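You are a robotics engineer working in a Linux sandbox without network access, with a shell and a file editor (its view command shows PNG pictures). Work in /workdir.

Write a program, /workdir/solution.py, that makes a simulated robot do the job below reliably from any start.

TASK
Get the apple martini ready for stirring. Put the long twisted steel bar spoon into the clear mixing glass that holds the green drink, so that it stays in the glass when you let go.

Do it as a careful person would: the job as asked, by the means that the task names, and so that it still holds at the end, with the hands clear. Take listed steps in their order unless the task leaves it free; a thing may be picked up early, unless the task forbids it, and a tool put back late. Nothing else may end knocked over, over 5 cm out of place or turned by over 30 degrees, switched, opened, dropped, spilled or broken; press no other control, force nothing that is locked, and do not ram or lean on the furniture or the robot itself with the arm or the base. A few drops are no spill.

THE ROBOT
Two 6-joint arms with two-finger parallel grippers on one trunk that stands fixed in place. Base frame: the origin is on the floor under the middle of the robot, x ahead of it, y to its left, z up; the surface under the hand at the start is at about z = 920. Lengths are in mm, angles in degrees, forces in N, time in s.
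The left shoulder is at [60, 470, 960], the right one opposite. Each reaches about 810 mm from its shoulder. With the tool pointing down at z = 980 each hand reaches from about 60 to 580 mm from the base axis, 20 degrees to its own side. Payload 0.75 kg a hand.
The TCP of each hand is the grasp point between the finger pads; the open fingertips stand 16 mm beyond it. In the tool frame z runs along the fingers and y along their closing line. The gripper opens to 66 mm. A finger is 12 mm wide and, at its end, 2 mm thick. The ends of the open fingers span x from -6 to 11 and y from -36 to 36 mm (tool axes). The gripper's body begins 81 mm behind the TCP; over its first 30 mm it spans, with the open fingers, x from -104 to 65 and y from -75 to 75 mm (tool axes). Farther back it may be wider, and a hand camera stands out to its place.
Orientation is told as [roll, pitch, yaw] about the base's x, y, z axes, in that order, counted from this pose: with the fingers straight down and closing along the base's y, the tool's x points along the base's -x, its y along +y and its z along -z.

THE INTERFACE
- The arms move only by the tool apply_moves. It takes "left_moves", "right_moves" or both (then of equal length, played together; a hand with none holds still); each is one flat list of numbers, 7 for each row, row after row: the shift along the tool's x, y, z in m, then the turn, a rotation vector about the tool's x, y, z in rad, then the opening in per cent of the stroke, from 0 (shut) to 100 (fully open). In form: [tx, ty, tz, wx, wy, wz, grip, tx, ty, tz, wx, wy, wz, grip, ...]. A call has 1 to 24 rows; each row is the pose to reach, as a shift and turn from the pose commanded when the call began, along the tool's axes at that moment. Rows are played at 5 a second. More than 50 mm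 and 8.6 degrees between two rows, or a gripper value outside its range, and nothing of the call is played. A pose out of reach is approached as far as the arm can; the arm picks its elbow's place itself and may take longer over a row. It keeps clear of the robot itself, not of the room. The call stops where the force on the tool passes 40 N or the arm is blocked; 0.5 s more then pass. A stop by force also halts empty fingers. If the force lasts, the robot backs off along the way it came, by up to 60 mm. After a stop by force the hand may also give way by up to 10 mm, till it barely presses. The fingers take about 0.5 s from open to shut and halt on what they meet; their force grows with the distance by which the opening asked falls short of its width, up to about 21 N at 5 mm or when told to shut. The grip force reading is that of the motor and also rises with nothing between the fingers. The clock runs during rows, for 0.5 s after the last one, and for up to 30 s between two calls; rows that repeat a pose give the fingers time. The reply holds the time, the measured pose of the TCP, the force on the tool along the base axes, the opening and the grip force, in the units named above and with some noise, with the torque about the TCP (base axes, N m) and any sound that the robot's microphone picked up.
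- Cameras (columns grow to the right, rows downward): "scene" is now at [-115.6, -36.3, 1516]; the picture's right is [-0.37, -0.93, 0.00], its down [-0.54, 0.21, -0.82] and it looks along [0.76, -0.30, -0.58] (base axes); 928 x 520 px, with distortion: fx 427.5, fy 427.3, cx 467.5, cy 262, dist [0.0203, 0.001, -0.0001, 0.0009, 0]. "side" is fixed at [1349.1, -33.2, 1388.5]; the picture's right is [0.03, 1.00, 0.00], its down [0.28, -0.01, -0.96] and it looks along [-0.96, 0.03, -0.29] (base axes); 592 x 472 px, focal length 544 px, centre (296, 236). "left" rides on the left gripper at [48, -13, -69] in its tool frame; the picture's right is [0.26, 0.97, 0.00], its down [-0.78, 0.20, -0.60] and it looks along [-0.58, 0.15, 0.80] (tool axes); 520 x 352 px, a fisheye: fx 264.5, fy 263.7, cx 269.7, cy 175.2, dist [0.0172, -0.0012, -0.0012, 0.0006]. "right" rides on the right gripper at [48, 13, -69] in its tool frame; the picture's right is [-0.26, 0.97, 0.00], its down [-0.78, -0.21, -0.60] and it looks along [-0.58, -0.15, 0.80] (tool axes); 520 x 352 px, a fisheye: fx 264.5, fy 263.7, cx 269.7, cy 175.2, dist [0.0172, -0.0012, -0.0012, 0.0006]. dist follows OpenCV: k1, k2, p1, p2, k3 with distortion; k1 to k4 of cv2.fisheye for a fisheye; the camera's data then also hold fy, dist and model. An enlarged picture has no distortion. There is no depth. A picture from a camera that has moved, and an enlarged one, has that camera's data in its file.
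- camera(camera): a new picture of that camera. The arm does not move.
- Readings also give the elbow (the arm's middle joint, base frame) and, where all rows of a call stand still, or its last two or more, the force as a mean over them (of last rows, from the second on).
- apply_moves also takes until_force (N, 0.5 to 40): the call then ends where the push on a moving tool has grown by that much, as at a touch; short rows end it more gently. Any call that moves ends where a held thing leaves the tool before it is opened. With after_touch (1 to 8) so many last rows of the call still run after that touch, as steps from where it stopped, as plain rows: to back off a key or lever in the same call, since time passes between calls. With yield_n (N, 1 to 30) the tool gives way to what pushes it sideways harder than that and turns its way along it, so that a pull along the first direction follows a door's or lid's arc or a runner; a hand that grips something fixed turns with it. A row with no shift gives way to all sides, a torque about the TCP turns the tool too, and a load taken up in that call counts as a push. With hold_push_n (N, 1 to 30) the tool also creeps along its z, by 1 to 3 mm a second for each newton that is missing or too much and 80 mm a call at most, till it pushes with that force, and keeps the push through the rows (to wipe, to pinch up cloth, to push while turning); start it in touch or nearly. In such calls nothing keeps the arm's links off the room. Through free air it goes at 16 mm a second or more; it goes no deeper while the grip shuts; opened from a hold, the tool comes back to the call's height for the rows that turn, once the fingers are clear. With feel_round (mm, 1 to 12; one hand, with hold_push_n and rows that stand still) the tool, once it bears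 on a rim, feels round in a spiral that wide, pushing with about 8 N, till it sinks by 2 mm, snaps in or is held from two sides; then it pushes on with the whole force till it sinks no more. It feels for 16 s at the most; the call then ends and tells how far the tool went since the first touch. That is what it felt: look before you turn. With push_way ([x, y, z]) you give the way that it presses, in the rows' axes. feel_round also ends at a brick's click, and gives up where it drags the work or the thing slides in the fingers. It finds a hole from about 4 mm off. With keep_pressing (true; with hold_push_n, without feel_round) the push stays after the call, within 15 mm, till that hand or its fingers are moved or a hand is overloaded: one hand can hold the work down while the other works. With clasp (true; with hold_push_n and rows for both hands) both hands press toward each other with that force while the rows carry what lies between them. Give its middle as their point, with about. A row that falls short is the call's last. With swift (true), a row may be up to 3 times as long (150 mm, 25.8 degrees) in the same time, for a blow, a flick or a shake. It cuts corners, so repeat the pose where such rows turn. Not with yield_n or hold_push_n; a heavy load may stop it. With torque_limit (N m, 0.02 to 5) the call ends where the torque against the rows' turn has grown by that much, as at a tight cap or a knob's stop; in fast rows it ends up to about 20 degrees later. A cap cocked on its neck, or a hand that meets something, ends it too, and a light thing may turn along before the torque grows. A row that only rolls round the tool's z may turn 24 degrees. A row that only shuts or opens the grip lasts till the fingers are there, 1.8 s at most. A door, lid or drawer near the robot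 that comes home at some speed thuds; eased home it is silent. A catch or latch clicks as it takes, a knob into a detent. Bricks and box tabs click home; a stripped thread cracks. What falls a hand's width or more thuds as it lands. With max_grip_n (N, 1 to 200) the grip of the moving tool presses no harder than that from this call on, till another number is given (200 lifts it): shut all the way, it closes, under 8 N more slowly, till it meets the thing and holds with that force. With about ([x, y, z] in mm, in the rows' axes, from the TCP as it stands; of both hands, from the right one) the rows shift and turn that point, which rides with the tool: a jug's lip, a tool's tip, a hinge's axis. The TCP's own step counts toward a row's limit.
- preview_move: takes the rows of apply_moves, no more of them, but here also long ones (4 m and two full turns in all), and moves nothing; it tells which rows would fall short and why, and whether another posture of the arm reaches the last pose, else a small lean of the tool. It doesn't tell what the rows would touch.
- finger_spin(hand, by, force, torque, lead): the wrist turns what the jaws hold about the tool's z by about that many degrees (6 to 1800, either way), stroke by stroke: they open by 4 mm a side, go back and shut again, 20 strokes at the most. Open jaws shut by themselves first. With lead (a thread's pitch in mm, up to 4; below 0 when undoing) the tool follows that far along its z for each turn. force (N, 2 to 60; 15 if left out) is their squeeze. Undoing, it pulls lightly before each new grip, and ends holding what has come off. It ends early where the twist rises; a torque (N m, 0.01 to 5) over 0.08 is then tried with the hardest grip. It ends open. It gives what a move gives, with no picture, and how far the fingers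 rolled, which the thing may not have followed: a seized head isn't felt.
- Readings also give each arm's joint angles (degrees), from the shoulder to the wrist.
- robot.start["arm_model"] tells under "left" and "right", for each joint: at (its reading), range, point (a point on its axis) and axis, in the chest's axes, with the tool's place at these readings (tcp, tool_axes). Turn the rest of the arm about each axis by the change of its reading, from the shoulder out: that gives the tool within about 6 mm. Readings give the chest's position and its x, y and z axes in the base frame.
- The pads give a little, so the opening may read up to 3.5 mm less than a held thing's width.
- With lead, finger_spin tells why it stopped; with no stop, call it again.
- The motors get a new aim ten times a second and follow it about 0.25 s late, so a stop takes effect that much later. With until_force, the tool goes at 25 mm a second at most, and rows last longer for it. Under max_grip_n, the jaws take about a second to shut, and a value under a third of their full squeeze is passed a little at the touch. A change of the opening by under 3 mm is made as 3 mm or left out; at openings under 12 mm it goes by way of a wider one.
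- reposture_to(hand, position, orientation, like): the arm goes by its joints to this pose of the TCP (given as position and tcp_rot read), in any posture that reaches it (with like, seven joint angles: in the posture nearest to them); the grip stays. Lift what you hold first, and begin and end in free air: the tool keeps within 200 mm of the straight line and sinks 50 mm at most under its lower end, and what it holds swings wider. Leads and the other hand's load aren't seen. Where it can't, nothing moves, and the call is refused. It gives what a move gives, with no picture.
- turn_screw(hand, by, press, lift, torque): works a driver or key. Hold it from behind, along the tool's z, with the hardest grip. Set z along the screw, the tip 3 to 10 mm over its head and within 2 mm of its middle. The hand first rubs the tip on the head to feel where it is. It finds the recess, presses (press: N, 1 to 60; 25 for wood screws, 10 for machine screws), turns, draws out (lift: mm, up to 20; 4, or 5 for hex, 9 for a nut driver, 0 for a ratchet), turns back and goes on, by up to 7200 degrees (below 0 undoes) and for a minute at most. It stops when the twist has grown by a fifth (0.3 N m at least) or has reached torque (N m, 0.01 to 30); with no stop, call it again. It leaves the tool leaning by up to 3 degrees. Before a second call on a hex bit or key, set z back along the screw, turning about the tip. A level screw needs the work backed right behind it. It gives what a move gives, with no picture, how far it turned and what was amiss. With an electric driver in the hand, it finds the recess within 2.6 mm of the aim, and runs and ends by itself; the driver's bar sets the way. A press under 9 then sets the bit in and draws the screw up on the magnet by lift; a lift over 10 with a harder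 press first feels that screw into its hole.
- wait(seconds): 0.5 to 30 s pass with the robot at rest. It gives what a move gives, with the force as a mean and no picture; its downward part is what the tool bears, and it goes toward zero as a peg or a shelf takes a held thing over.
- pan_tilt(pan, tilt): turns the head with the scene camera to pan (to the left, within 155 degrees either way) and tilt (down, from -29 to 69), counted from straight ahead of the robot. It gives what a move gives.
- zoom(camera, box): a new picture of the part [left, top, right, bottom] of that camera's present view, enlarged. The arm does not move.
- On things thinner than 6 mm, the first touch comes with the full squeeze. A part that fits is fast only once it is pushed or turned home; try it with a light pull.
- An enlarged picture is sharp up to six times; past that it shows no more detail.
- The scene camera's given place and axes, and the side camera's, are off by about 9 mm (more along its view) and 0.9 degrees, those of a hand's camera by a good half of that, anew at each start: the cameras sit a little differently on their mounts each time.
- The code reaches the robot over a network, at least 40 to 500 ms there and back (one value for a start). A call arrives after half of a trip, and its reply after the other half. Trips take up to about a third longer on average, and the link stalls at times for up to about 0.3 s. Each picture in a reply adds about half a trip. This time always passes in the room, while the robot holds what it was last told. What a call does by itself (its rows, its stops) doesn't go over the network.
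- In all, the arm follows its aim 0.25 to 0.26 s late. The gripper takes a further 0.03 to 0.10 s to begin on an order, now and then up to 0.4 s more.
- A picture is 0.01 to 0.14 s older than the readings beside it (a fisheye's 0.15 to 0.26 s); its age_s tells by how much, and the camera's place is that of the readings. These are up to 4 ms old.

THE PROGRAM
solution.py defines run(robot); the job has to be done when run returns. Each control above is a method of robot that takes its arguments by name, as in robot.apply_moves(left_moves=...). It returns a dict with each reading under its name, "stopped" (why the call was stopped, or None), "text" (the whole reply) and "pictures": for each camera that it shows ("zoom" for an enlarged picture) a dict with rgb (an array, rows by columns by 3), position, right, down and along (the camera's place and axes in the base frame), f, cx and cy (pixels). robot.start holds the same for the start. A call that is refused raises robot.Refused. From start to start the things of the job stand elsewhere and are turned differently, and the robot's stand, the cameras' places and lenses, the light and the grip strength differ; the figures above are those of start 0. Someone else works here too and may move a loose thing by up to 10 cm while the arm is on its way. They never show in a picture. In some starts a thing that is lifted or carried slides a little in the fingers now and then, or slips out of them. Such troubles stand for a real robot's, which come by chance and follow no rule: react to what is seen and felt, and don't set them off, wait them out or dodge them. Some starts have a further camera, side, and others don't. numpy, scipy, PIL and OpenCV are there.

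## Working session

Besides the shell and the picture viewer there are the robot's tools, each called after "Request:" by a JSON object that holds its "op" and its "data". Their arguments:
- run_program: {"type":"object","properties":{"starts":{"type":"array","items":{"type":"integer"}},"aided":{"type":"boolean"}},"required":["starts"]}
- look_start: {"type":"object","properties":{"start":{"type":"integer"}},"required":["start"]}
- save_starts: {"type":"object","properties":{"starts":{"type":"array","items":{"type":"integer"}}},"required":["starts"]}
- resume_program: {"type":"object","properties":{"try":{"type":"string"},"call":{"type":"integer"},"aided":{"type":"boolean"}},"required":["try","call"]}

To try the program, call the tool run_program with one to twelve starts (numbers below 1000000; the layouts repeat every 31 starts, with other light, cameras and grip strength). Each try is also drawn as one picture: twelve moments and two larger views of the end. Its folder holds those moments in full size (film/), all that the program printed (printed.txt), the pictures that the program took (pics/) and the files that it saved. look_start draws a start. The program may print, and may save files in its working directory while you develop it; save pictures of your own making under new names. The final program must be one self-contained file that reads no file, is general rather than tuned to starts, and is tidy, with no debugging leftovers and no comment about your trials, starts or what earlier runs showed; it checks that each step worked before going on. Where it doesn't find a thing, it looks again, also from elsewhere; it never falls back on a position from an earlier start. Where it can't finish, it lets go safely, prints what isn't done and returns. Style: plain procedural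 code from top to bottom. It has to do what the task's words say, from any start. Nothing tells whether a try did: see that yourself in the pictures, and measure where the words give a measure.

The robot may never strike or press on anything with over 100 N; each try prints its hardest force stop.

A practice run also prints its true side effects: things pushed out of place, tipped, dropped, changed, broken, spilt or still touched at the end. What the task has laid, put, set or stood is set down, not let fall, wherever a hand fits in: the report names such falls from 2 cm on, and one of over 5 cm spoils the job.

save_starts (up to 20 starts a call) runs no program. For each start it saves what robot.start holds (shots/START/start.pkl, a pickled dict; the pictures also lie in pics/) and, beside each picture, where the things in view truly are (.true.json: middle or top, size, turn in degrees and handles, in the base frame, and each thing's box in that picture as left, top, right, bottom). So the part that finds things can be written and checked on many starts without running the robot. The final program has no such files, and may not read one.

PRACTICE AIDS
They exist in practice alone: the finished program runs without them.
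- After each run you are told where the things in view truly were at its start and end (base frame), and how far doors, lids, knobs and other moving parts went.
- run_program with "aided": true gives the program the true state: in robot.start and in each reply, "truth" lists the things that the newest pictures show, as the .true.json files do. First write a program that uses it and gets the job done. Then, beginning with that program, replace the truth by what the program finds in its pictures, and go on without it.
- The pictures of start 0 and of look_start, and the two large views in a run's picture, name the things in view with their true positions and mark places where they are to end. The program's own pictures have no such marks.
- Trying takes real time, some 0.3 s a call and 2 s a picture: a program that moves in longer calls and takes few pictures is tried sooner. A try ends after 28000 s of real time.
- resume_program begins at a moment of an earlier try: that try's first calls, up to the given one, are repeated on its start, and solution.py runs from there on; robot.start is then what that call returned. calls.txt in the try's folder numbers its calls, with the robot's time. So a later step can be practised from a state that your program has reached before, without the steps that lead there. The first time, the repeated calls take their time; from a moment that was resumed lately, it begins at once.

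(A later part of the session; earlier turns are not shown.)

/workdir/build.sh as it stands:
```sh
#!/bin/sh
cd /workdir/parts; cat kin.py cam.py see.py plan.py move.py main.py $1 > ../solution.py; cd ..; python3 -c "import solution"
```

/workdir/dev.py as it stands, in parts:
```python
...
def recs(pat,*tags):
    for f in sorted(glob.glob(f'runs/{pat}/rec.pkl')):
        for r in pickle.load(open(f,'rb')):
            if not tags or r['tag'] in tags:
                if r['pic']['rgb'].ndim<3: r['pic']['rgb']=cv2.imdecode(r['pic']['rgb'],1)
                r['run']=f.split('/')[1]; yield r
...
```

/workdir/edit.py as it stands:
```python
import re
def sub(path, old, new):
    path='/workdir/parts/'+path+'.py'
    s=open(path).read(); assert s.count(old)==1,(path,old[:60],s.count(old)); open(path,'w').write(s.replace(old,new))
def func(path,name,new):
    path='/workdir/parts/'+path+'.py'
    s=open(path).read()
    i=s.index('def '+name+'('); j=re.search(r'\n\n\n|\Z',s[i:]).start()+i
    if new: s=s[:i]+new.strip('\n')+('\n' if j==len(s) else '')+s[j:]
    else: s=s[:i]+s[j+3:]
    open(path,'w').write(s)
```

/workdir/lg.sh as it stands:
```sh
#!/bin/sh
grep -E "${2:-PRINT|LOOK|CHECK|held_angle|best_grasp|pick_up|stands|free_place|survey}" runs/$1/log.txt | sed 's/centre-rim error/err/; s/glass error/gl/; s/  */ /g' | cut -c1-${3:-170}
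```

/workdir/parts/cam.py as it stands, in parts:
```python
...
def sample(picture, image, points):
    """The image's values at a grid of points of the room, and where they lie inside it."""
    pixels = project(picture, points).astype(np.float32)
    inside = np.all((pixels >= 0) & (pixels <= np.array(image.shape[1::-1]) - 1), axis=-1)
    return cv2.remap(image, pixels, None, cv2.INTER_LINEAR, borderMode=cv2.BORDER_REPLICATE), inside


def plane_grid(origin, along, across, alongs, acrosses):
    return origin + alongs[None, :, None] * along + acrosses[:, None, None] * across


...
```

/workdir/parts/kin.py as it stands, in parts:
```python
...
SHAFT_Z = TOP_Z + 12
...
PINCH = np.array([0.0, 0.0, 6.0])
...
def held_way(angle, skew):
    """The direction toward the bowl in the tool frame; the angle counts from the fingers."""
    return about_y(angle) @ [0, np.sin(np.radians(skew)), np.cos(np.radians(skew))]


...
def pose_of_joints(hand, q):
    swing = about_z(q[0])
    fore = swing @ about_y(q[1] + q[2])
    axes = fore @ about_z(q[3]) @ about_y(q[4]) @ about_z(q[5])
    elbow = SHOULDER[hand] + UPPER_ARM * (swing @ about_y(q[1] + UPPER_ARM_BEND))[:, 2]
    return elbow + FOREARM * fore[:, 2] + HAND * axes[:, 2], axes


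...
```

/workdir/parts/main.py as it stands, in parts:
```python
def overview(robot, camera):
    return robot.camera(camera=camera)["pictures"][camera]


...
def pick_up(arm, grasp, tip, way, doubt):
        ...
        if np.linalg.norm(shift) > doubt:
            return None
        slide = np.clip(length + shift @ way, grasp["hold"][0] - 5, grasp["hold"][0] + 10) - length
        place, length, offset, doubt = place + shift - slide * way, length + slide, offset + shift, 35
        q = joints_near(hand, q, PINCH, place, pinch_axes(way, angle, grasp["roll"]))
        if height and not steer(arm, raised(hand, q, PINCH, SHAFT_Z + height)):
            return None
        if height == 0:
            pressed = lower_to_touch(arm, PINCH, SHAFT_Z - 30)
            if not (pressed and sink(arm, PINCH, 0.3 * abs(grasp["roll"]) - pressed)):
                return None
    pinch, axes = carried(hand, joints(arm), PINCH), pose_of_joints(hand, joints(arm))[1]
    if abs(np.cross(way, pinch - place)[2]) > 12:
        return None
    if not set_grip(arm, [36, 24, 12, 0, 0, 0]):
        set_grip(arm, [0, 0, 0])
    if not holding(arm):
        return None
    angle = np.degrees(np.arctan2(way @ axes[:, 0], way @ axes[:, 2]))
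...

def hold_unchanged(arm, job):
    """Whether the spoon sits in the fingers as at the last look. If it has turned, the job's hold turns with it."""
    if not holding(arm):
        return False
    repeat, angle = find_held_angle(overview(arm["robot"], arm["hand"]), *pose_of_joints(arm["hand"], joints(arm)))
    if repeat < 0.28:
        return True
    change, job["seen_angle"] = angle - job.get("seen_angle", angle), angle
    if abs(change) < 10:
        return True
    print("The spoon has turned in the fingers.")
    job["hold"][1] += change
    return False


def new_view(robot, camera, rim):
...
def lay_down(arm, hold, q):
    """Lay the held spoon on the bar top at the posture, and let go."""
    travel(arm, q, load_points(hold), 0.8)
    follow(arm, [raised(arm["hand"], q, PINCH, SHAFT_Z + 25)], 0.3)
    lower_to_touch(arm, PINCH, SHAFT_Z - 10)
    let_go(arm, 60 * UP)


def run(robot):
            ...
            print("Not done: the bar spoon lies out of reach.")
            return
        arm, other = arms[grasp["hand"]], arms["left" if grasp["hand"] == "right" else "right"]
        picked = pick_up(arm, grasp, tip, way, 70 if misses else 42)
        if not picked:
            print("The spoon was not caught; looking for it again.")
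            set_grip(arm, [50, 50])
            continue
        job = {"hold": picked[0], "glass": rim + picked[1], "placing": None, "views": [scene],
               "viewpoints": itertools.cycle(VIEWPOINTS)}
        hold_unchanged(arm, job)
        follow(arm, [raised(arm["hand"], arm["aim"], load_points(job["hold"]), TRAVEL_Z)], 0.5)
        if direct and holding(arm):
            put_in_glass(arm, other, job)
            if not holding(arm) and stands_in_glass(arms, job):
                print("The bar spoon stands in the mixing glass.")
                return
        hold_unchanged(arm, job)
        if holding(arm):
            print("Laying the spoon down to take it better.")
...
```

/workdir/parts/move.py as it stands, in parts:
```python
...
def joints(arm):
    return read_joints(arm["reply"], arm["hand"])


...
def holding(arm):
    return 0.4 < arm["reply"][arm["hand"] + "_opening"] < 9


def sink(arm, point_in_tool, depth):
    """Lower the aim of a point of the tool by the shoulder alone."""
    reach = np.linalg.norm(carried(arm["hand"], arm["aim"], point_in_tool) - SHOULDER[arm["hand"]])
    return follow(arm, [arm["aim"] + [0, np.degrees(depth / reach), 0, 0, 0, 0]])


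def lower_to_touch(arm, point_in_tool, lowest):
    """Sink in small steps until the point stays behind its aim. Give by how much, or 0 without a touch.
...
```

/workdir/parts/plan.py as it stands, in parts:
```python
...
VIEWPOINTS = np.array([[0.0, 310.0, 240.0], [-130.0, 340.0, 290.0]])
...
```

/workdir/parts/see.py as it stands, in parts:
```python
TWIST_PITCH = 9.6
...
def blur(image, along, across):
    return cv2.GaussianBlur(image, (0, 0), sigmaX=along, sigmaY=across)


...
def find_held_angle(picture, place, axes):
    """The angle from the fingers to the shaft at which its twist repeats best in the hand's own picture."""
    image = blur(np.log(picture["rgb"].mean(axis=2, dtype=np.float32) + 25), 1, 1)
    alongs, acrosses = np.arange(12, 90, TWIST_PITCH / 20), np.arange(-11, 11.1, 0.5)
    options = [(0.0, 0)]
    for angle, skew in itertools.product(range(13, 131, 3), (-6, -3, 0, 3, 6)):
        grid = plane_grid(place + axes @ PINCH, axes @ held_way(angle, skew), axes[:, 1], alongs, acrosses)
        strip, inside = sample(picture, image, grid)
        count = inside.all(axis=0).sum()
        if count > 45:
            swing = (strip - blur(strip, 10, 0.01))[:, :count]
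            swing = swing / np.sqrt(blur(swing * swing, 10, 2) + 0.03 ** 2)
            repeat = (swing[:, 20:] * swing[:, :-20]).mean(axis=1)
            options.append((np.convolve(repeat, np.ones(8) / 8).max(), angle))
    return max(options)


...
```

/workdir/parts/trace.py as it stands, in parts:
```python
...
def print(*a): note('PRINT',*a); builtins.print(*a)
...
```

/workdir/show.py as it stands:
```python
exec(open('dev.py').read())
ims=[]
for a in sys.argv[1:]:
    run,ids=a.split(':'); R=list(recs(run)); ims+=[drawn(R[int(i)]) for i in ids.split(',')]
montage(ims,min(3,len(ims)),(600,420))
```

Request:
{"op": "run_program", "data": {"starts": [31,39,48,49,36,37,43,57], "aided": true}}

```text
start 31: the program ran to its end; ended at 303 s after 200 calls; force stops 1, the hardest at 54 N; side effects: none; picture: runs/011_start31/film.png
truly, at the start (base frame, mm): bar spoon middle [522.0, 65.0, 932.0], turned -171.0 degrees; mixing glass middle [485.0, -98.0, 985.0], turned 115.0 degrees; ice tongs middle [608.0, -415.0, 931.0], turned -87.0 degrees; measuring jug middle [670.0, 423.0, 974.0], turned -78.0 degrees
truly, at the end (base frame, mm): bar spoon middle [519.0, -107.0, 1047.0], turned 172.0 degrees; mixing glass middle [485.0, -98.0, 985.0], turned 115.0 degrees; measuring teaspoon middle [599.0, 235.0, 923.0], turned -81.0 degrees; ice tongs middle [608.0, -415.0, 931.0], turned -87.0 degrees; measuring tablespoon middle [682.0, 226.0, 925.0], turned -86.0 degrees
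The spoon was not caught; looking for it again.
The spoon has turned in the fingers.
Laying the spoon down to take it better.
The spoon has turned in the fingers.
The spoon has turned in the fingers.
The spoon has turned in the fingers.
The spoon has turned in the fingers.
The spoon has turned in the fingers.
The spoon has turned in the fingers.
The spoon has turned in the fingers.
Laying the spoon down to take it better.
A move stopped early: stopped in row 6 (left hand): the force on the tool passed its limit at 54 N (the readings are from after the stop); the commanded pose is now the measured one
The bar spoon stands in the mixing glass.
calls 200 time 297.2

start 39: the program ran to its end; ended at 74 s after 70 calls; force stops 0; side effects: none; picture: runs/011_start39/film.png
truly, at the start (base frame, mm): bar spoon middle [414.0, -44.0, 932.0], turned -111.0 degrees; mixing glass middle [571.0, 35.0, 985.0], turned 36.0 degrees; ice tongs middle [658.0, -415.0, 931.0], turned -87.0 degrees
truly, at the end (base frame, mm): bar spoon middle [596.0, 12.0, 1047.0], turned 139.0 degrees; mixing glass middle [571.0, 35.0, 985.0], turned 36.0 degrees; measuring teaspoon middle [649.0, 235.0, 923.0], turned -81.0 degrees; measuring jug middle [720.0, 423.0, 974.0], turned -78.0 degrees; ice tongs middle [658.0, -415.0, 931.0], turned -87.0 degrees
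The bar spoon stands in the mixing glass.
calls 70 time 71.1

start 48: the program ran to its end; ended at 105 s after 90 calls; force stops 0; side effects: none; picture: runs/011_start48/film.png
truly, at the start (base frame, mm): bar spoon middle [536.0, -199.0, 932.0], turned -171.0 degrees; mixing glass middle [500.0, 2.0, 985.0], turned -22.0 degrees; ice tongs middle [608.0, -465.0, 931.0], turned -87.0 degrees; measuring jug middle [670.0, 373.0, 974.0], turned -78.0 degrees
truly, at the end (base frame, mm): bar spoon middle [518.0, -32.0, 1046.0], turned 121.0 degrees; mixing glass middle [500.0, 2.0, 985.0], turned -22.0 degrees; measuring teaspoon middle [599.0, 185.0, 923.0], turned -81.0 degrees; measuring jug middle [670.0, 373.0, 974.0], turned -78.0 degrees
The spoon was not caught; looking for it again.
The spoon has turned in the fingers.
The bar spoon stands in the mixing glass.
calls 90 time 101.9

start 49: the program ran to its end; ended at 89 s after 86 calls; force stops 0; side effects: none; picture: runs/011_start49/film.png
truly, at the start (base frame, mm): bar spoon middle [517.0, -115.0, 932.0], turned 166.0 degrees; mixing glass middle [465.0, 54.0, 985.0], turned -30.0 degrees; ice tongs middle [608.0, -365.0, 931.0], turned -87.0 degrees; measuring jug middle [670.0, 473.0, 974.0], turned -78.0 degrees; measuring teaspoon middle [599.0, 285.0, 923.0], turned -81.0 degrees
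truly, at the end (base frame, mm): bar spoon middle [486.0, 81.0, 1047.0], turned -128.0 degrees; mixing glass middle [465.0, 54.0, 985.0], turned -30.0 degrees; ice tongs middle [608.0, -365.0, 931.0], turned -87.0 degrees; measuring teaspoon middle [599.0, 285.0, 923.0], turned -81.0 degrees
The spoon was not caught; looking for it again.
The bar spoon stands in the mixing glass.
calls 86 time 86.7

start 36: the program ran to its end; ended at 98 s after 73 calls; force stops 0; side effects: none; picture: runs/011_start36/film.png
truly, at the start (base frame, mm): bar spoon middle [435.0, 101.0, 932.0], turned -133.0 degrees; mixing glass middle [519.0, -86.0, 985.0], turned -165.0 degrees; ice tongs middle [658.0, -465.0, 931.0], turned -87.0 degrees
truly, at the end (base frame, mm): bar spoon middle [546.0, -64.0, 1047.0], turned -146.0 degrees; mixing glass middle [519.0, -86.0, 985.0], turned -165.0 degrees; measuring teaspoon middle [649.0, 185.0, 923.0], turned -81.0 degrees; ice tongs middle [658.0, -465.0, 931.0], turned -87.0 degrees
The bar spoon stands in the mixing glass.
calls 73 time 93.2

start 37: the program ran to its end; ended at 73 s after 69 calls; force stops 0; side effects: none; picture: runs/011_start37/film.png
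truly, at the start (base frame, mm): bar spoon middle [426.0, 191.0, 932.0], turned -75.0 degrees; mixing glass middle [548.0, 108.0, 985.0], turned 179.0 degrees; ice tongs middle [658.0, -415.0, 931.0], turned -87.0 degrees
truly, at the end (base frame, mm): bar spoon middle [572.0, 84.0, 1047.0], turned 138.0 degrees; mixing glass middle [548.0, 108.0, 985.0], turned 179.0 degrees; measuring jug middle [720.0, 423.0, 974.0], turned -78.0 degrees; measuring teaspoon middle [649.0, 235.0, 923.0], turned -81.0 degrees
The bar spoon stands in the mixing glass.
calls 69 time 71.3

start 43: the program ran to its end; ended at 67 s after 68 calls; force stops 0; side effects: none; picture: runs/011_start43/film.png
truly, at the start (base frame, mm): bar spoon middle [488.0, 154.0, 932.0], turned -176.0 degrees; mixing glass middle [418.0, 38.0, 985.0], turned -69.0 degrees; ice tongs middle [608.0, -365.0, 931.0], turned -87.0 degrees; measuring jug middle [670.0, 473.0, 974.0], turned -78.0 degrees; measuring teaspoon middle [599.0, 285.0, 923.0], turned -81.0 degrees
truly, at the end (base frame, mm): bar spoon middle [446.0, 57.0, 1047.0], turned -146.0 degrees; mixing glass middle [418.0, 38.0, 985.0], turned -69.0 degrees; measuring teaspoon middle [599.0, 285.0, 923.0], turned -81.0 degrees
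The bar spoon stands in the mixing glass.
calls 68 time 65.3

start 57: the program ran to its end; ended at 67 s after 63 calls; force stops 0; side effects: none; picture: runs/011_start57/film.png
truly, at the start (base frame, mm): bar spoon middle [341.0, -28.0, 932.0], turned -76.0 degrees; mixing glass middle [494.0, -105.0, 985.0], turned 50.0 degrees; ice tongs middle [558.0, -415.0, 931.0], turned -87.0 degrees; measuring jug middle [620.0, 423.0, 974.0], turned -78.0 degrees; measuring teaspoon middle [549.0, 235.0, 923.0], turned -81.0 degrees
truly, at the end (base frame, mm): bar spoon middle [503.0, -72.0, 1047.0], turned -100.0 degrees; mixing glass middle [494.0, -105.0, 985.0], turned 50.0 degrees; ice tongs middle [558.0, -415.0, 931.0], turned -87.0 degrees; measuring teaspoon middle [549.0, 235.0, 923.0], turned -81.0 degrees; measuring tablespoon middle [632.0, 226.0, 925.0], turned -86.0 degrees; measuring jug middle [620.0, 423.0, 974.0], turned -78.0 degrees
The bar spoon stands in the mixing glass.
calls 63 time 65.6
```

```bash
cd /workdir && ./lg.sh 011_start31 "PRINT|CHECK|held_angle|best_grasp|pick_up|stands|free_place|survey|measure_spoon" 190
```

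```text
 1.3 #5 survey -> ([ 484. -93. 1050.], ([385.3 44. 932. ], <-170.3|-0>))
 6.8 #7 best_grasp -> {cost=10.74 hand=left q=[-36.6 50.8 35.1 -5. 74.3 -47.4] hold=[180. 100. 0.] roll=18}
 14.0 #10 pick_up -> None
 14.0 #10 PRINT The spoon was not caught; looking for it again.
 22.3 #17 survey -> ([ 484. -93. 1050.], ([371.1 87.7 932. ], <-157.6|-0>))
 27.6 #19 best_grasp -> {cost=0.91 hand=left q=[-32.1 44.8 44. -3.5 86.3 -54.4] hold=[180. 90. 0.] roll=6}
 48.4 #34 pick_up -> ([194.2 91.1 0. ], [-10.4 -10.7 0. ])
 48.4 #35 find_held_angle (pic15) -> (0.32, 55)
 53.7 #38 find_held_angle (pic17) -> (0.40, 52)
 60.2 #40 find_held_angle (pic18) -> (0.33, 100)
 60.2 #40 PRINT The spoon has turned in the fingers.
 60.2 #41 find_held_angle (pic19) -> (0.33, 97)
 60.2 #42 find_held_angle (pic20) -> (0.33, 97)
 60.2 #42 PRINT Laying the spoon down to take it better.
 60.2 #42 best_grasp -> {cost=0.07 hand=left q=[ -29.3 29.4 71.6 -9.6 75.5 -109.6] hold=[180. 80. 0.] roll=0}
 60.2 #42 best_grasp -> {cost=0.07 hand=left q=[ -24. 24.8 79.2 -10. 73.4 -103.8] hold=[180. 80. 0.] roll=0}
 60.2 #42 best_grasp -> {cost=1.11 hand=left q=[-33.2 46. 41.6 0. 92.4 4.4] hold=[195. 90. 0.] roll=0}
 60.2 #42 best_grasp -> {cost=1.12 hand=left q=[-37.3 43.6 46.6 -0.1 79.8 0.3] hold=[195. 100. 0.] roll=0}
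 60.2 #42 best_grasp -> {cost=6.60 hand=left q=[-38.4 45.3 44.7 -9. 74.3 -59.5] hold=[180. 90. 0.] roll=18}
 60.2 #42 best_grasp -> {cost=6.33 hand=left q=[-38.2 51.4 33.8 0.2 74.8 -0.6] hold=[180. 110. 0.] roll=0}
 60.2 #42 best_grasp -> {cost=0.07 hand=left q=[-36.3 39.6 53.9 0.2 96.5 1.3] hold=[180. 80. 0.] roll=0}
 60.2 #42 best_grasp -> {cost=2.37 hand=left q=[-34.2 45.6 44.7 -1.3 69.7 3.7] hold=[195. 110. 0.] roll=0}
 60.2 #42 free_place (pic10) -> {cost=10.53 hand=left q=[ -41.4 44.5 49.7 25.2 102.4 -122. ] hold=[194.2 120. 0. ] roll=0 spoon=([461.8 14.2 932. ], <-97.6|0>)}
 98.0 #61 survey -> ([ 484. -93. 1050.], ([474. 30.5 932. ], <-94.4|-0>))
 103.4 #63 best_grasp -> {cost=0.07 hand=left q=[ -27.5 27.6 74.5 -9.6 74.1 -110.8] hold=[180. 80. 0.] roll=0}
 125.9 #78 pick_up -> ([194.3 79.6 0. ], [ 2.1 -14.3 0. ])
 125.9 #79 find_held_angle (pic30) -> (0.34, 97)
 130.2 #82 find_held_angle (pic32) -> (0.33, 94)
 139.7 #85 find_held_angle (pic33) -> (0.50, 94)
 146.5 #92 measure_spoon -> 2
 146.5 #92 CHECK err [-0.6 0.9 3.3] gl [8.6 9.5 0. ] hold [208. 86.7 -0.9] tip-rim [-10.1 4.2 25.4]
 146.5 #93 find_held_angle (pic39) -> (0.52, 94)
 152.6 #95 find_held_angle (pic40) -> (0.41, 46)
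 152.6 #95 PRINT The spoon has turned in the fingers.
 152.6 #96 find_held_angle (pic41) -> (0.41, 46)
 155.8 #98 find_held_angle (pic42) -> (0.38, 94)
 155.8 #98 PRINT The spoon has turned in the fingers.
 155.8 #99 find_held_angle (pic43) -> (0.36, 94)
 159.4 #101 find_held_angle (pic44) -> (0.40, 46)
 159.4 #101 PRINT The spoon has turned in the fingers.
 159.4 #102 find_held_angle (pic45) -> (0.38, 46)
 162.6 #104 find_held_angle (pic46) -> (0.40, 94)
 162.6 #104 PRINT The spoon has turned in the fingers.
 162.6 #105 find_held_angle (pic47) -> (0.39, 94)
 165.8 #107 find_held_angle (pic48) -> (0.38, 46)
 165.8 #107 PRINT The spoon has turned in the fingers.
 165.8 #108 find_held_angle (pic49) -> (0.39, 46)
 169.0 #110 find_held_angle (pic50) -> (0.36, 94)
 169.0 #110 PRINT The spoon has turned in the fingers.
 169.0 #111 find_held_angle (pic51) -> (0.37, 94)
 172.2 #113 find_held_angle (pic52) -> (0.41, 46)
 172.2 #113 PRINT The spoon has turned in the fingers.
 172.2 #114 find_held_angle (pic53) -> (0.39, 46)
 172.2 #114 PRINT Laying the spoon down to take it better.
 178.2 #115 best_grasp -> {cost=0.07 hand=left q=[ -36.5 12.7 97.7 -9.4 64.5 -118.5] hold=[180. 80. 0.] roll=0}
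 178.2 #115 best_grasp -> {cost=0.07 hand=left q=[ -30.4 7.9 104.4 -10. 63.6 -111.9] hold=[180. 80. 0.] roll=0}
 178.2 #115 best_grasp -> {cost=0.07 hand=left q=[ -41.8 18.4 89.3 -8.7 66.5 -124.4] hold=[180. 80. 0.] roll=0}
 178.2 #115 best_grasp -> {cost=0.07 hand=left q=[ -46.3 24.9 78.9 -7.9 69.6 -129.6] hold=[180. 80. 0.] roll=0}
 178.2 #115 best_grasp -> {cost=0.07 hand=left q=[ -50.2 32.8 65.8 -7.2 74.3 -134.3] hold=[180. 80. 0.] roll=0}
 178.2 #115 best_grasp -> {cost=2.33 hand=left q=[ -47.2 29.7 75.9 -26.3 55.9 -121.5] hold=[195. 60. 0.] roll=0}
 178.2 #115 best_grasp -> {cost=0.07 hand=left q=[ -27. 15.6 93.5 -10. 67.4 -109. ] hold=[180. 80. 0.] roll=0}
 178.2 #115 best_grasp -> {cost=0.07 hand=left q=[ -32.7 20.1 86.6 -9.4 68.8 -115.2] hold=[180. 80. 0.] roll=0}
 178.2 #115 free_place (pic25) -> {cost=7.29 hand=left q=[-23.7 7.5 110.2 -34.4 56.7 -91.5] hold=[208. 60. 0.] roll=0 spoon=([369.5 13.4 932. ], <-94.4|0>)}
 201.7 #125 PRINT A move stopped early: stopped in row 6 (left hand): the force on the tool passed its limit at 54 N (the readings are from after the stop); the commanded pose is now the mea
 209.7 #132 survey -> ([ 484. -93. 1050.], ([358.5 39.5 932. ], <-95.5|-0>))
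 215.1 #134 best_grasp -> {cost=0.07 hand=left q=[ -34.1 9.1 102.7 -9.8 63.6 -114.6] hold=[180. 80. 0.] roll=0}
 237.4 #149 pick_up -> ([190.1 80.3 0. ], [ -0.6 -18.1 0. ])
 237.4 #150 find_held_angle (pic63) -> (0.40, 97)
 241.5 #153 find_held_angle (pic65) -> (0.59, 94)
 250.9 #156 find_held_angle (pic66) -> (0.46, 97)
 257.8 #163 measure_spoon -> 2
 257.8 #163 CHECK err [1.2 1.5 3.1] gl [6.9 8.3 0. ] hold [201. 86.7 -1.3] tip-rim [-15.8 -1.2 27.8]
 257.8 #164 find_held_angle (pic72) -> (0.49, 97)
 264.0 #166 find_held_angle (pic73) -> (0.41, 97)
 265.7 #171 measure_spoon -> 2
 265.7 #171 CHECK err [-2.4 -1.3 1.6] gl [ 4.9 12.9 0. ] hold [202.7 88.9 0.2] tip-rim [-2.1 2.6 39.4]
 273.7 #175 find_held_angle (pic78) -> (0.46, 97)
 273.7 #179 measure_spoon -> 2
 273.7 #179 CHECK err [ 2.1 -2. -1.4] gl [ 0.7 14.9 0. ] hold [205.8 89.7 0. ] tip-rim [-11. -0.3 -96.2]
 297.2 #200 stands True [87 50]
 297.2 #200 PRINT The bar spoon stands in the mixing glass.
```

View /workdir/runs/011_start31/film.png

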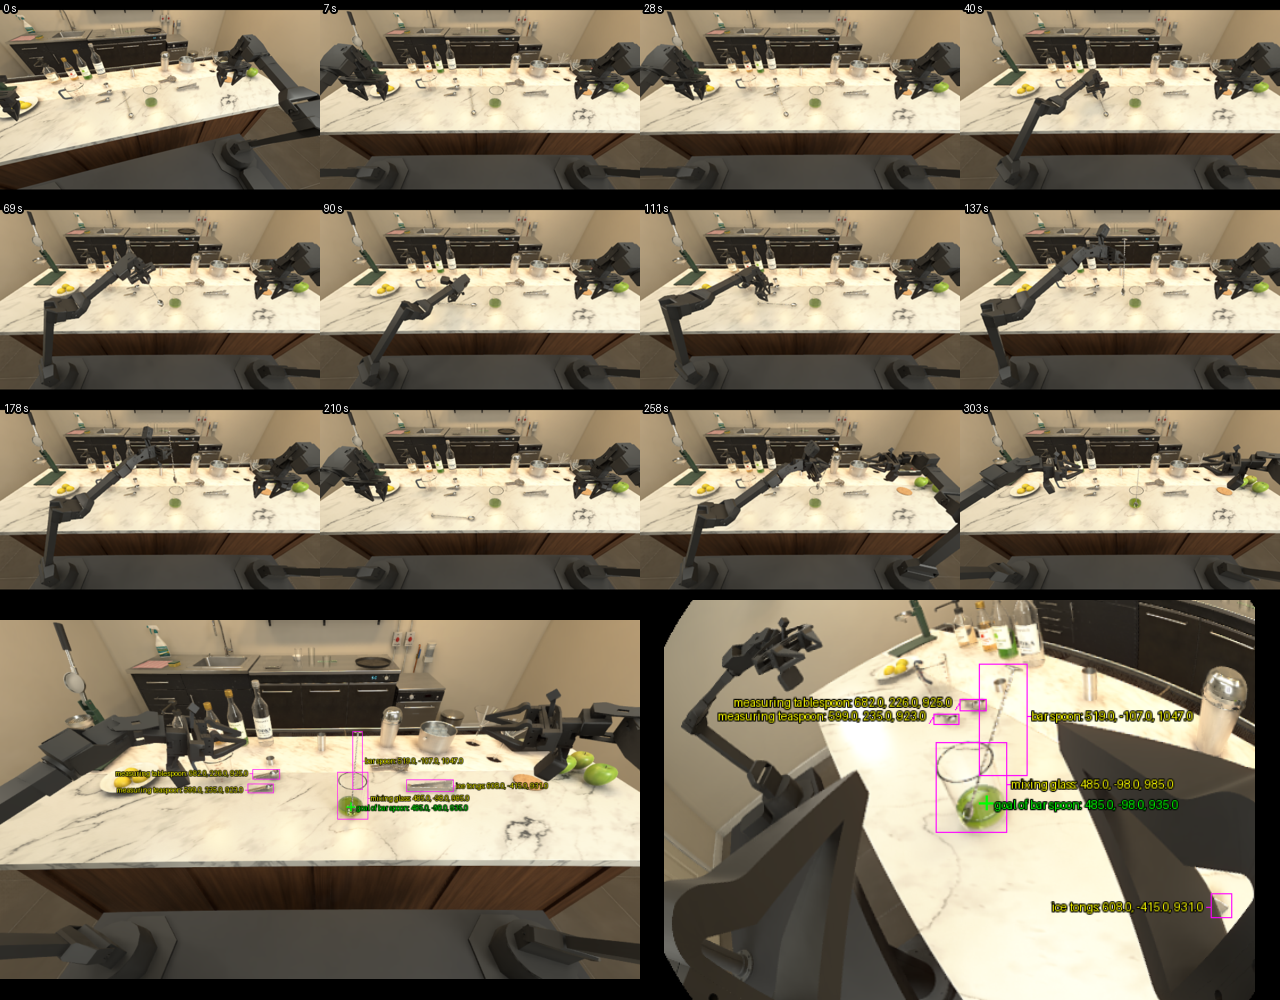

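```bash
cd /workdir && python3 show.py 011_start31:15,18,30,39,40,42; for s in 39 48 49 36 37 43 57; do echo "== $s"; ./lg.sh 011_start$s "held_angle|pick_up|CHECK" 130 | sed 's/find_held_angle//' ; done
```

```text
== 39
 23.2 #21 pick_up -> ([210.2 90. 0. ], [-13.2 -10.8 0. ])
 23.2 #22  (pic9) -> (0.78, 85)
 27.0 #27  (pic13) -> (0.89, 85)
 35.1 #30  (pic14) -> (0.78, 82)
 41.2 #37 CHECK err [ 2.1 0.7 -1.4] gl [-8.9 0.4 0. ] hold [215.3 93.9 4.2] tip-rim [ 5. 5.8 34.2]
 48.1 #41  (pic20) -> (0.73, 85)
 48.1 #45 CHECK err [ 4.1 -0. -2.9] gl [-11.6 2.4 0. ] hold [217.8 95.3 4.2] tip-rim [ -9.8 9.1 -81.8]
== 48
 12.9 #10 pick_up -> None
 44.0 #34 pick_up -> ([213.4 104.9 0. ], [-8. 13.7 0. ])
 44.0 #35  (pic15) -> (0.64, 94)
 49.7 #38  (pic17) -> (0.60, 88)
 55.1 #40  (pic18) -> (0.78, 100)
 55.1 #41  (pic19) -> (0.78, 103)
 59.3 #43  (pic20) -> (0.86, 97)
 66.2 #52 CHECK err [-6.8 0. 3.4] gl [-29.8 9. 0. ] hold [196.4 99.6 -2.8] tip-rim [19.9 45.1 92.2]
 66.2 #53  (pic28) -> (0.93, 100)
 71.4 #55  (pic29) -> (0.86, 97)
 72.7 #60 CHECK err [-4.5 1. 2.2] gl [-30.8 9.5 0. ] hold [191.6 97.8 -1.1] tip-rim [-10.6 1.6 61.6]
 79.5 #64  (pic34) -> (0.89, 97)
 79.5 #68 CHECK err [-3.9 4.1 -2.8] gl [-34. 10.2 0. ] hold [201.2 97.1 0.6] tip-rim [ -9.7 14. -103.1]
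== 49
 14.6 #12 pick_up -> None
 42.0 #35 pick_up -> ([186.3 90.5 0. ], [15.1 -5.4 0. ])
 42.0 #36  (pic16) -> (0.69, 88)
 46.5 #39  (pic18) -> (0.92, 91)
 50.7 #41  (pic19) -> (0.84, 85)
 56.8 #50 CHECK err [-2.2 1.7 3.2] gl [ 3.8 -0.2 0. ] hold [203. 88.5 -1.4] tip-rim [18.6 -3.6 22.3]
 56.8 #51  (pic27) -> (0.77, 85)
 60.3 #56 CHECK err [ 2.7 1.1 -1.2] gl [-2. 0.7 0. ] hold [203.7 89.3 -0.4] tip-rim [-0.9 -5.6 32.2]
 66.0 #60  (pic32) -> (0.70, 82)
 66.0 #64 CHECK err [ 1. 1.1 -1.8] gl [-0.7 0.1 0. ] hold [205.3 89.3 0.6] tip-rim [-12.5 -4.7 -94.7]
== 36
 29.6 #22 pick_up -> ([207.2 90. 0. ], [18.2 32.4 0. ])
 29.6 #23  (pic9) -> (0.82, 85)
 34.5 #26  (pic11) -> (0.95, 85)
 43.8 #29  (pic12) -> (0.86, 82)
 50.5 #38 CHECK err [-7.6 -4.9 5.8] gl [ 7.9 -2.1 0. ] hold [223. 86.2 0.6] tip-rim [22.1 7.1 34.5]
 50.5 #39  (pic20) -> (0.88, 82)
 58.2 #41  (pic21) -> (0.88, 85)
 59.8 #46 CHECK err [-5.9 -2.8 3.4] gl [ 8.9 -5.9 0. ] hold [220.9 85.1 -0.4] tip-rim [-3.5 -3.7 45.1]
 68.9 #50  (pic26) -> (0.88, 85)
 68.9 #54 CHECK err [-3.2 -2. -5. ] gl [ 6.3 -8.8 0. ] hold [229.1 84. 0.5] tip-rim [ -2.8 -6.2 -105. ]
== 37
 24.5 #22 pick_up -> ([183.3 79.9 0. ], [17.9 0.8 0. ])
 24.5 #23  (pic9) -> (0.85, 85)
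 28.3 #26  (pic11) -> (0.97, 82)
 36.1 #29  (pic12) -> (0.86, 79)
 42.3 #36 CHECK err [ 8.8 2.8 -2.9] gl [-1.4 12.9 0. ] hold [179.2 79. 2. ] tip-rim [ 6.8 -15.5 44.2]
 42.3 #37  (pic18) -> (0.90, 76)
 45.1 #42 CHECK err [10.5 -1.5 -1. ] gl [-2.7 17.5 0. ] hold [178.5 80.6 3. ] tip-rim [ 1.6 -1.7 23.5]
 51.5 #46  (pic23) -> (0.54, 79)
 51.5 #50 CHECK err [ 3.7 3.8 -4. ] gl [ 5.5 13.1 0. ] hold [183.3 77.6 3.3] tip-rim [ -8.9 8.4 -101.8]
== 43
 21.4 #22 pick_up -> ([168.5 84.5 0. ], [ 31.1 -11.5 0. ])
 21.4 #23  (pic9) -> (0.42, 88)
 26.2 #26  (pic11) -> (0.51, 91)
 32.0 #28  (pic12) -> (0.66, 85)
 37.9 #37 CHECK err [-5.5 -0.6 5.8] gl [12. 3.8 0. ] hold [172.7 83.3 2. ] tip-rim [ 1.3 -8. 51.1]
 44.1 #41  (pic20) -> (0.62, 85)
 44.1 #45 CHECK err [-1. -0.3 4.5] gl [8.1 2.2 0. ] hold [171.8 83.4 2.2] tip-rim [ -2.4 -3.9 -94. ]
== 57
 24.4 #23 pick_up -> ([201.6 91.9 0. ], [ 7.8 -2.4 0. ])
 24.4 #24  (pic9) -> (0.70, 97)
 29.6 #27  (pic11) -> (0.86, 94)
 34.0 #29  (pic12) -> (0.55, 97)
 39.8 #38 CHECK err [ 3.1 -0.2 1.2] gl [-1.5 4.4 0. ] hold [211.4 89. -0.7] tip-rim [-0. 9. 40.2]
 46.5 #42  (pic20) -> (0.38, 94)
 46.5 #46 CHECK err [ 1.1 -1.7 -5.9] gl [3.5 5.2 0. ] hold [217.4 87.2 -2.1] tip-rim [ 1.5 -11.4 -99.8]
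```

View /workdir/v/a.png

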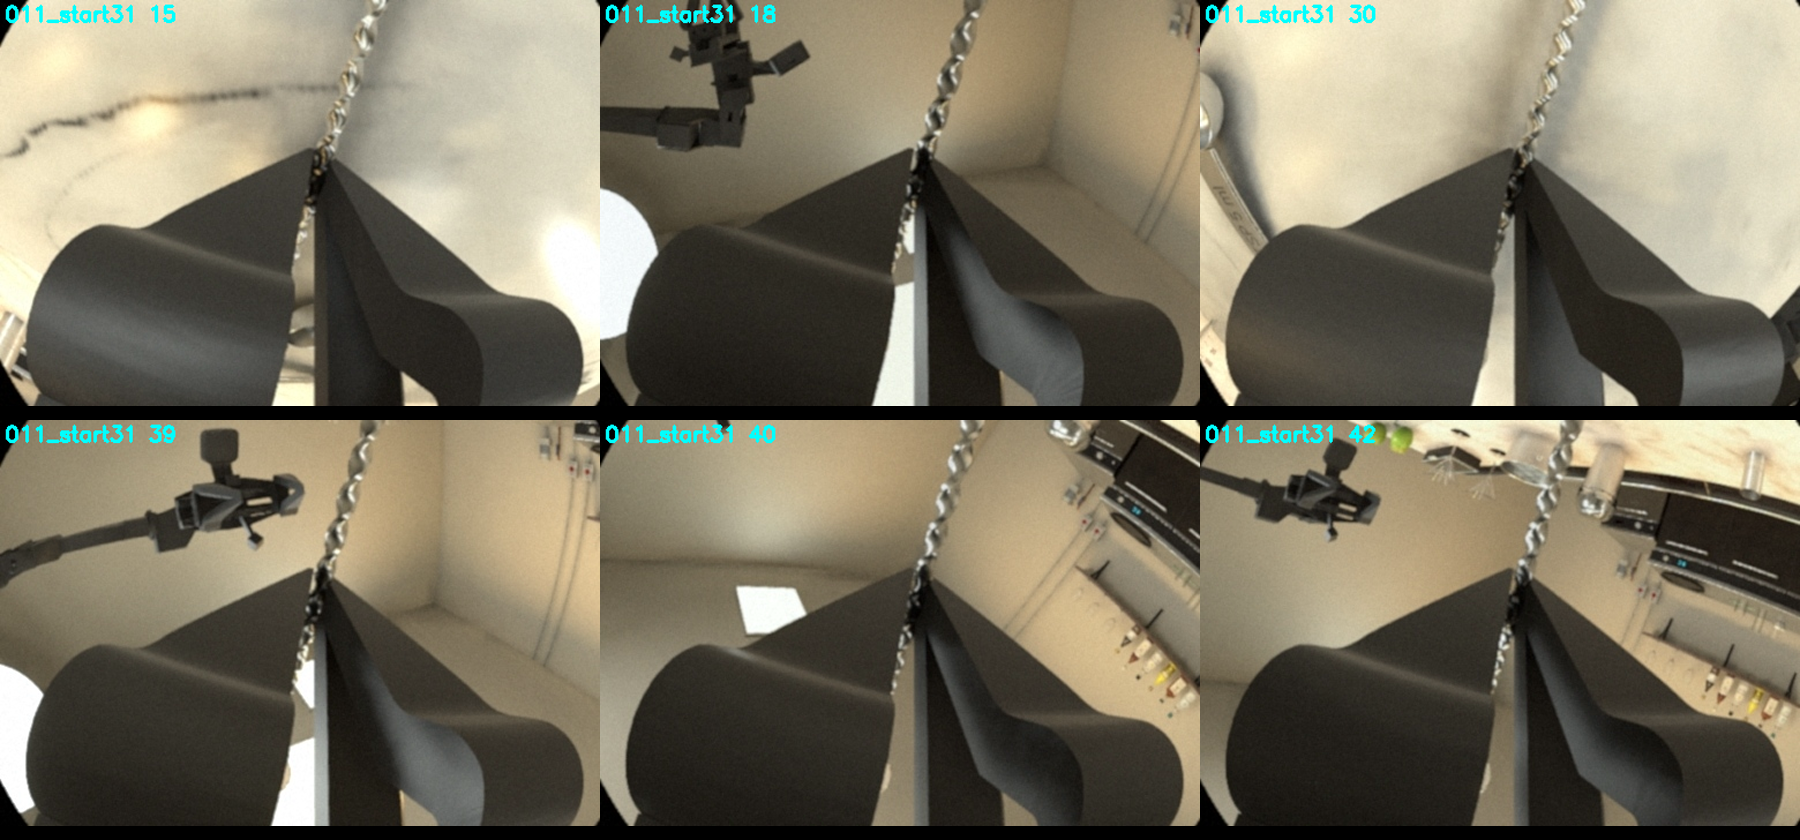

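```bash
cd /workdir && cat > t4.py <<'EOF'
exec(open('dev.py').read())
def table(picture, place, axes, angles, depths):
    image = blur(np.log(picture["rgb"].mean(axis=2, dtype=np.float32) + 25), 1, 1)
    alongs, acrosses = np.arange(12, 90, TWIST_PITCH / 20), np.arange(-11, 11.1, 0.5)
    T=np.zeros((len(angles),len(depths)))
    for (i,angle),(j,depth),skew in itertools.product(enumerate(angles),enumerate(depths),(-6,-3,0,3,6)):
        grid = plane_grid(place + depth*axes[:,2], axes @ held_way(angle, skew), axes[:, 1], alongs, acrosses)
        strip, inside = sample(picture, image, grid)
        count = inside.all(axis=0).sum()
        if count > 45:
            swing = (strip - blur(strip, 10, 0.01))[:, :count]
            swing = swing / np.sqrt(blur(swing * swing, 10, 2) + 0.03 ** 2)
            repeat = (swing[:, 20:] * swing[:, :-20]).mean(axis=1)
            T[i,j]=max(T[i,j],np.convolve(repeat, np.ones(8) / 8).max())
    return T
A=np.arange(13,131,3); D=np.arange(-16,25,2)
def one(x):
    run,i,pic,a=x
    return run,i,table(pic,*a,A,D)
if __name__=='__main__':
    import multiprocessing as mp
    jobs=[]
    for pat in ('009*','010*','011*'):
        for r in recs(pat):
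            for c in r.get('calls',[]):
                if c[0]=='find_held_angle': jobs.append((r['run'],r['pic']['id'],r['pic'],c[2][:2]))
    print(len(jobs),mp.cpu_count())
    cv2.setNumThreads(0)
    out=[one(j) for j in jobs]
    pickle.dump(out,open('held.pkl','wb'))
    last=None
    for run,i,T in out:
        a,d=np.unravel_index(T.argmax(),T.shape)
        if run!=last: print('\n'+run,end=': ')
        last=run; print(f"{i}:{A[a]}/{D[d]}({T.max():.2f})",end=' ')
EOF
time python3 t4.py
```

```text
132 2

009_start1: 8:76/6(1.06) 9:73/4(0.82) 14:73/6(0.79) 15:82/6(0.92) 18:82/6(0.94) 19:82/6(0.77) 
009_start13: 8:82/10(1.00) 9:79/6(0.81) 
009_start3: 8:79/8(0.89) 9:82/8(0.87) 14:79/8(0.83) 15:79/8(0.86) 
010_start0: 10:109/16(0.89) 11:97/16(1.08) 15:100/18(1.00) 16:97/16(0.89) 19:97/16(0.90) 22:97/14(0.90) 25:97/16(0.90) 28:100/16(0.90) 31:97/16(0.89) 34:97/16(0.90) 37:97/16(0.92) 48:79/12(0.98) 49:82/16(0.93) 53:79/14(0.94) 54:82/14(0.94) 57:79/14(0.82) 
010_start12: 10:88/-2(0.79) 11:88/-2(0.91) 17:88/0(0.72) 
010_start17: 10:97/8(0.54) 11:94/4(0.73) 17:100/4(0.74) 20:103/4(0.64) 
010_start18: 27:97/6(0.71) 38:100/4(0.93) 39:97/4(0.94) 45:97/2(0.81) 46:103/4(0.85) 49:103/4(0.68) 
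010_start2: 10:82/-6(0.49) 11:91/0(0.42) 15:85/-2(0.33) 
010_start22: 10:64/0(0.96) 11:76/14(0.80) 15:70/10(0.76) 18:67/4(0.77) 21:73/12(0.80) 24:73/14(0.79) 27:76/14(0.77) 30:73/12(0.80) 33:70/8(0.79) 36:73/12(0.82) 47:85/0(0.96) 48:85/4(0.85) 52:82/0(0.77) 53:82/-2(0.79) 56:79/-4(0.75) 
010_start4: 10:82/4(0.82) 11:85/4(0.83) 17:82/6(0.80) 20:79/4(0.70) 
010_start8: 36:55/-6(0.92) 37:55/-4(0.81) 41:61/4(0.81) 44:58/-2(0.78) 
011_start31: 15:61/24(0.45) 17:94/-4(0.63) 18:88/-4(0.65) 19:88/-4(0.63) 20:88/-4(0.63) 30:88/-2(0.54) 32:88/-6(0.85) 33:88/0(0.80) 39:85/-2(0.71) 40:85/-4(0.63) 41:85/-4(0.65) 42:88/-2(0.61) 43:88/-2(0.62) 44:85/-4(0.67) 45:85/-4(0.66) 46:88/-2(0.65) 47:88/-2(0.64) 48:85/-4(0.67) 49:85/-4(0.66) 50:88/-2(0.61) 51:88/-2(0.61) 52:85/-4(0.75) 53:85/-4(0.75) 63:88/-2(0.72) 65:88/-2(0.92) 66:85/-2(0.81) 72:85/-2(0.81) 73:85/-4(0.82) 78:88/-2(0.81) 
011_start36: 9:82/4(0.82) 11:85/4(0.96) 12:82/6(0.85) 20:82/8(0.89) 21:85/6(0.88) 26:85/8(0.88) 
011_start37: 9:85/6(0.85) 11:82/6(0.97) 12:82/8(0.89) 18:79/8(0.92) 23:82/8(0.55) 
011_start39: 9:91/10(0.88) 13:91/10(0.97) 14:91/10(0.92) 20:91/10(0.86) 
011_start43: 9:88/4(0.44) 11:85/2(0.59) 12:82/4(0.67) 20:82/4(0.63) 
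011_start48: 15:100/8(0.70) 17:88/6(0.60) 18:100/6(0.78) 19:103/6(0.78) 20:97/6(0.86) 28:97/4(0.96) 29:97/6(0.86) 34:97/6(0.89) 
011_start49: 16:88/6(0.69) 18:91/6(0.92) 19:88/8(0.90) 27:88/8(0.82) 32:91/10(0.76) 
011_start57: 9:88/2(0.86) 11:91/4(0.92) 12:88/2(0.65) 20:91/4(0.40) 
real	5m18.481s
user	5m18.127s
sys	0m0.152s
```

```bash
cd /workdir && python3 - <<'EOF'
from edit import *
sub('see','''    for angle, skew in itertools.product(range(13, 131, 3), (-6, -3, 0, 3, 6)):
        grid = plane_grid(place + axes @ PINCH, axes @ held_way(angle, skew), axes[:, 1], alongs, acrosses)
''','''    for angle, depth, skew in itertools.product(range(14, 131, 4), range(-6, 19, 3), (-4, 0, 4)):
        grid = plane_grid(place + depth * axes[:, 2], axes @ held_way(angle, skew), axes[:, 1], alongs, acrosses)
''')
func('main','hold_unchanged','''
def hold_unchanged(arm, job):
    """Whether the spoon sits in the fingers as at the last look. If it has turned, the job gets its new angle."""
    if not holding(arm):
        return False
    repeat, angle = find_held_angle(overview(arm["robot"], arm["hand"]), *pose_of_joints(arm["hand"], joints(arm)))
    if repeat < 0.5:
        return True
    change, job["seen_angle"] = min(abs(angle - job["seen_angle"]), abs(angle - job["hold"][1])), angle
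    if change < 13:
        return True
    print("The spoon has turned in the fingers.")
    job["hold"][1] = angle
    return False
''')
sub('main','''        job = {"hold": picked[0], "glass": rim + picked[1], "placing": None, "views": [scene],
               "viewpoints": itertools.cycle(VIEWPOINTS)}
        hold_unchanged(arm, job)
''','''        hold, offset = picked
        job = {"hold": hold, "seen_angle": hold[1], "glass": rim + offset, "placing": None,
               "views": [scene], "viewpoints": itertools.cycle(VIEWPOINTS)}
''')
EOF
./build.sh trace.py; grep -E "move|lower_to" runs/011_start31/log.txt | awk '$1>178 && $1<208' | sed 's/  */ /g' | cut -c1-220
```

```text
 178.2 #115 move right 21 p=[308.7, -469.4, 1155.8] q=[ -0.1 -18. 90.1 0.4 108.1 0.4] F=[12.4, -0.7, 8.8] o=65.9 bar=[501.0, -63.0, 1237.0] yaw -130.0 tilt 93 mix=[485.0, -98.0, 985.0]
 185.4 #116 move left 24 p=[347.6, 234.6, 1188.1] q=[-25.5 -24.9 106. -33.2 54. -84.8] F=[9.3, -6.1, 5.6] o=2.9 bar=[328.0, 188.0, 1188.0] yaw -118.0 tilt 47 mix=[485.0, -98.0, 985.0]
 186.5 #117 move left 2 p=[322.2, 250.9, 1187.2] q=[-24.3 -30.2 109.7 -33.4 56.5 -91.6] F=[7.6, -6.8, 5.7] o=2.9 bar=[309.0, 204.0, 1191.0] yaw -112.0 tilt 46 mix=[485.0, -98.0, 985.0]
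 192.1 #118 move left 24 p=[383.4, 225.4, 979.1] q=[-23.9 0.9 110.7 -33.9 56.5 -91.6] F=[-12.0, 4.9, -3.3] o=2.9 bar=[374.0, 177.0, 984.0] yaw -96.0 tilt 22 mix=[485.0, -98.0, 985.0]
 193.5 #119 move left 3 p=[383.6, 224.9, 961.0] q=[-23.9 3.6 110.7 -34. 56.6 -91.4] F=[-12.1, 5.0, -2.9] o=2.9 bar=[374.0, 175.0, 958.0] yaw -96.0 tilt 11 mix=[485.0, -98.0, 985.0]
 194.4 #120 move left 1 p=[384.1, 224.7, 955.4] q=[-23.9 4.4 110.6 -34. 56.6 -91.7] F=[-7.3, 4.3, -0.2] o=2.9 bar=[374.0, 174.0, 950.0] yaw -95.0 tilt 7 mix=[485.0, -98.0, 985.0]
 195.4 #121 move left 1 p=[384.1, 225.3, 949.8] q=[-23.9 5.3 110.6 -33.9 56.5 -91.7] F=[-8.2, 4.2, 0.2] o=2.9 bar=[374.0, 174.0, 942.0] yaw -95.0 tilt 4 mix=[485.0, -98.0, 985.0]
 196.4 #122 move left 1 p=[383.8, 225.2, 946.0] q=[-23.9 5.8 110.6 -33.8 56.5 -91.6] F=[-10.3, 4.8, 3.3] o=2.9 bar=[374.0, 174.0, 937.0] yaw -95.0 tilt 2 mix=[485.0, -98.0, 985.0]
 197.3 #123 move left 1 p=[384.2, 225.1, 945.7] q=[-23.8 6.1 110.3 -34. 56.9 -91.6] F=[-13.7, 7.2, 8.1] o=2.9 bar=[374.0, 174.0, 937.0] yaw -95.0 tilt 2 mix=[485.0, -98.0, 985.0]
 198.3 #124 move left 1 p=[384.6, 224.6, 945.6] q=[-23.8 6.1 110.3 -34. 56.9 -91.8] F=[-15.9, 10.2, 16.5] o=2.9 bar=[375.0, 174.0, 937.0] yaw -95.0 tilt 2 mix=[485.0, -98.0, 985.0]
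 198.3 #124 lower_to_touch -> 13.07
 201.7 #125 move left 8 p=[377.6, 223.6, 947.7] q=[-24. 5.9 110.3 -34.1 58.6 -92.1] F=[2.2, -2.5, 0.1] o=35.4 bar=[374.0, 174.0, 932.0] yaw -95.0 tilt 0 mix=[485.0, -98.0, 985.0]
 201.7 #125 PRINT A move stopped early: stopped in row 6 (left hand): the force on the tool passed its limit at 54 N (the readings are from after the stop); the commanded pose is now the measured one
 203.4 #126 move left 5 p=[377.6, 223.3, 996.5] q=[-23.9 2.9 104.2 -31.9 67. -98. ] F=[0.3, -0.1, -9.2] o=42.6 bar=[374.0, 174.0, 932.0] yaw -95.0 tilt 0 mix=[485.0, -98.0, 985.0]
```

```bash
cd /workdir && python3 - <<'EOF'
from edit import *
sub('main','''    lower_to_touch(arm, PINCH, SHAFT_Z - 10)
    let_go''','''    pressed = lower_to_touch(arm, PINCH, SHAFT_Z - 30)
    sink(arm, PINCH, -pressed - 8)
    let_go''')
EOF
./build.sh trace.py
cat > res.py <<'EOF'
import sys,glob,re
for d in sorted(glob.glob(f'/workdir/runs/{sys.argv[1]}*')):
    L=open(d+'/log.txt').read().split('\n'); out=[]
    for l in L:
        l=re.sub(' +',' ',l)
        if 'CHECK' in l:
            m=re.findall(r'\[([^\]]*)\]',l); f=lambda s:','.join(f"{float(v):.0f}" for v in s.split())
            out.append(f"e({f(m[0])})h({f(m[2])})t({f(m[3])})")
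        elif 'measure_spoon' in l: out.append('M'+l.split()[-1])
        elif 'LOOK' in l: out.append('L'+re.search(r'score (\S+)',l).group(1)+''.join('/'+x for x in re.findall(r'(?:along|side) (\S+)',l)))
        elif 'pick_up' in l: out.append('PICK'+('-none' if 'None' in l else ','.join(f"{float(v):.0f}" for v in re.search(r'\[([^\]]*)\]',l).group(1).split()[:2])))
        elif 'held_angle' in l: m=re.search(r'-> \((\S+), (\d+)',l); out.append(f"a{m.group(2)}({m.group(1)[1:]})")
        elif 'stands ' in l and 'PRINT' not in l: out.append('S'+l.split('stands ')[1])
        elif 'PRINT' in l and 'stands' not in l: out.append('<'+l.split('PRINT ')[1][:28]+'>')
    print(d.split('_')[-1],' '.join(out))
EOF
```

```text
(no output)
```

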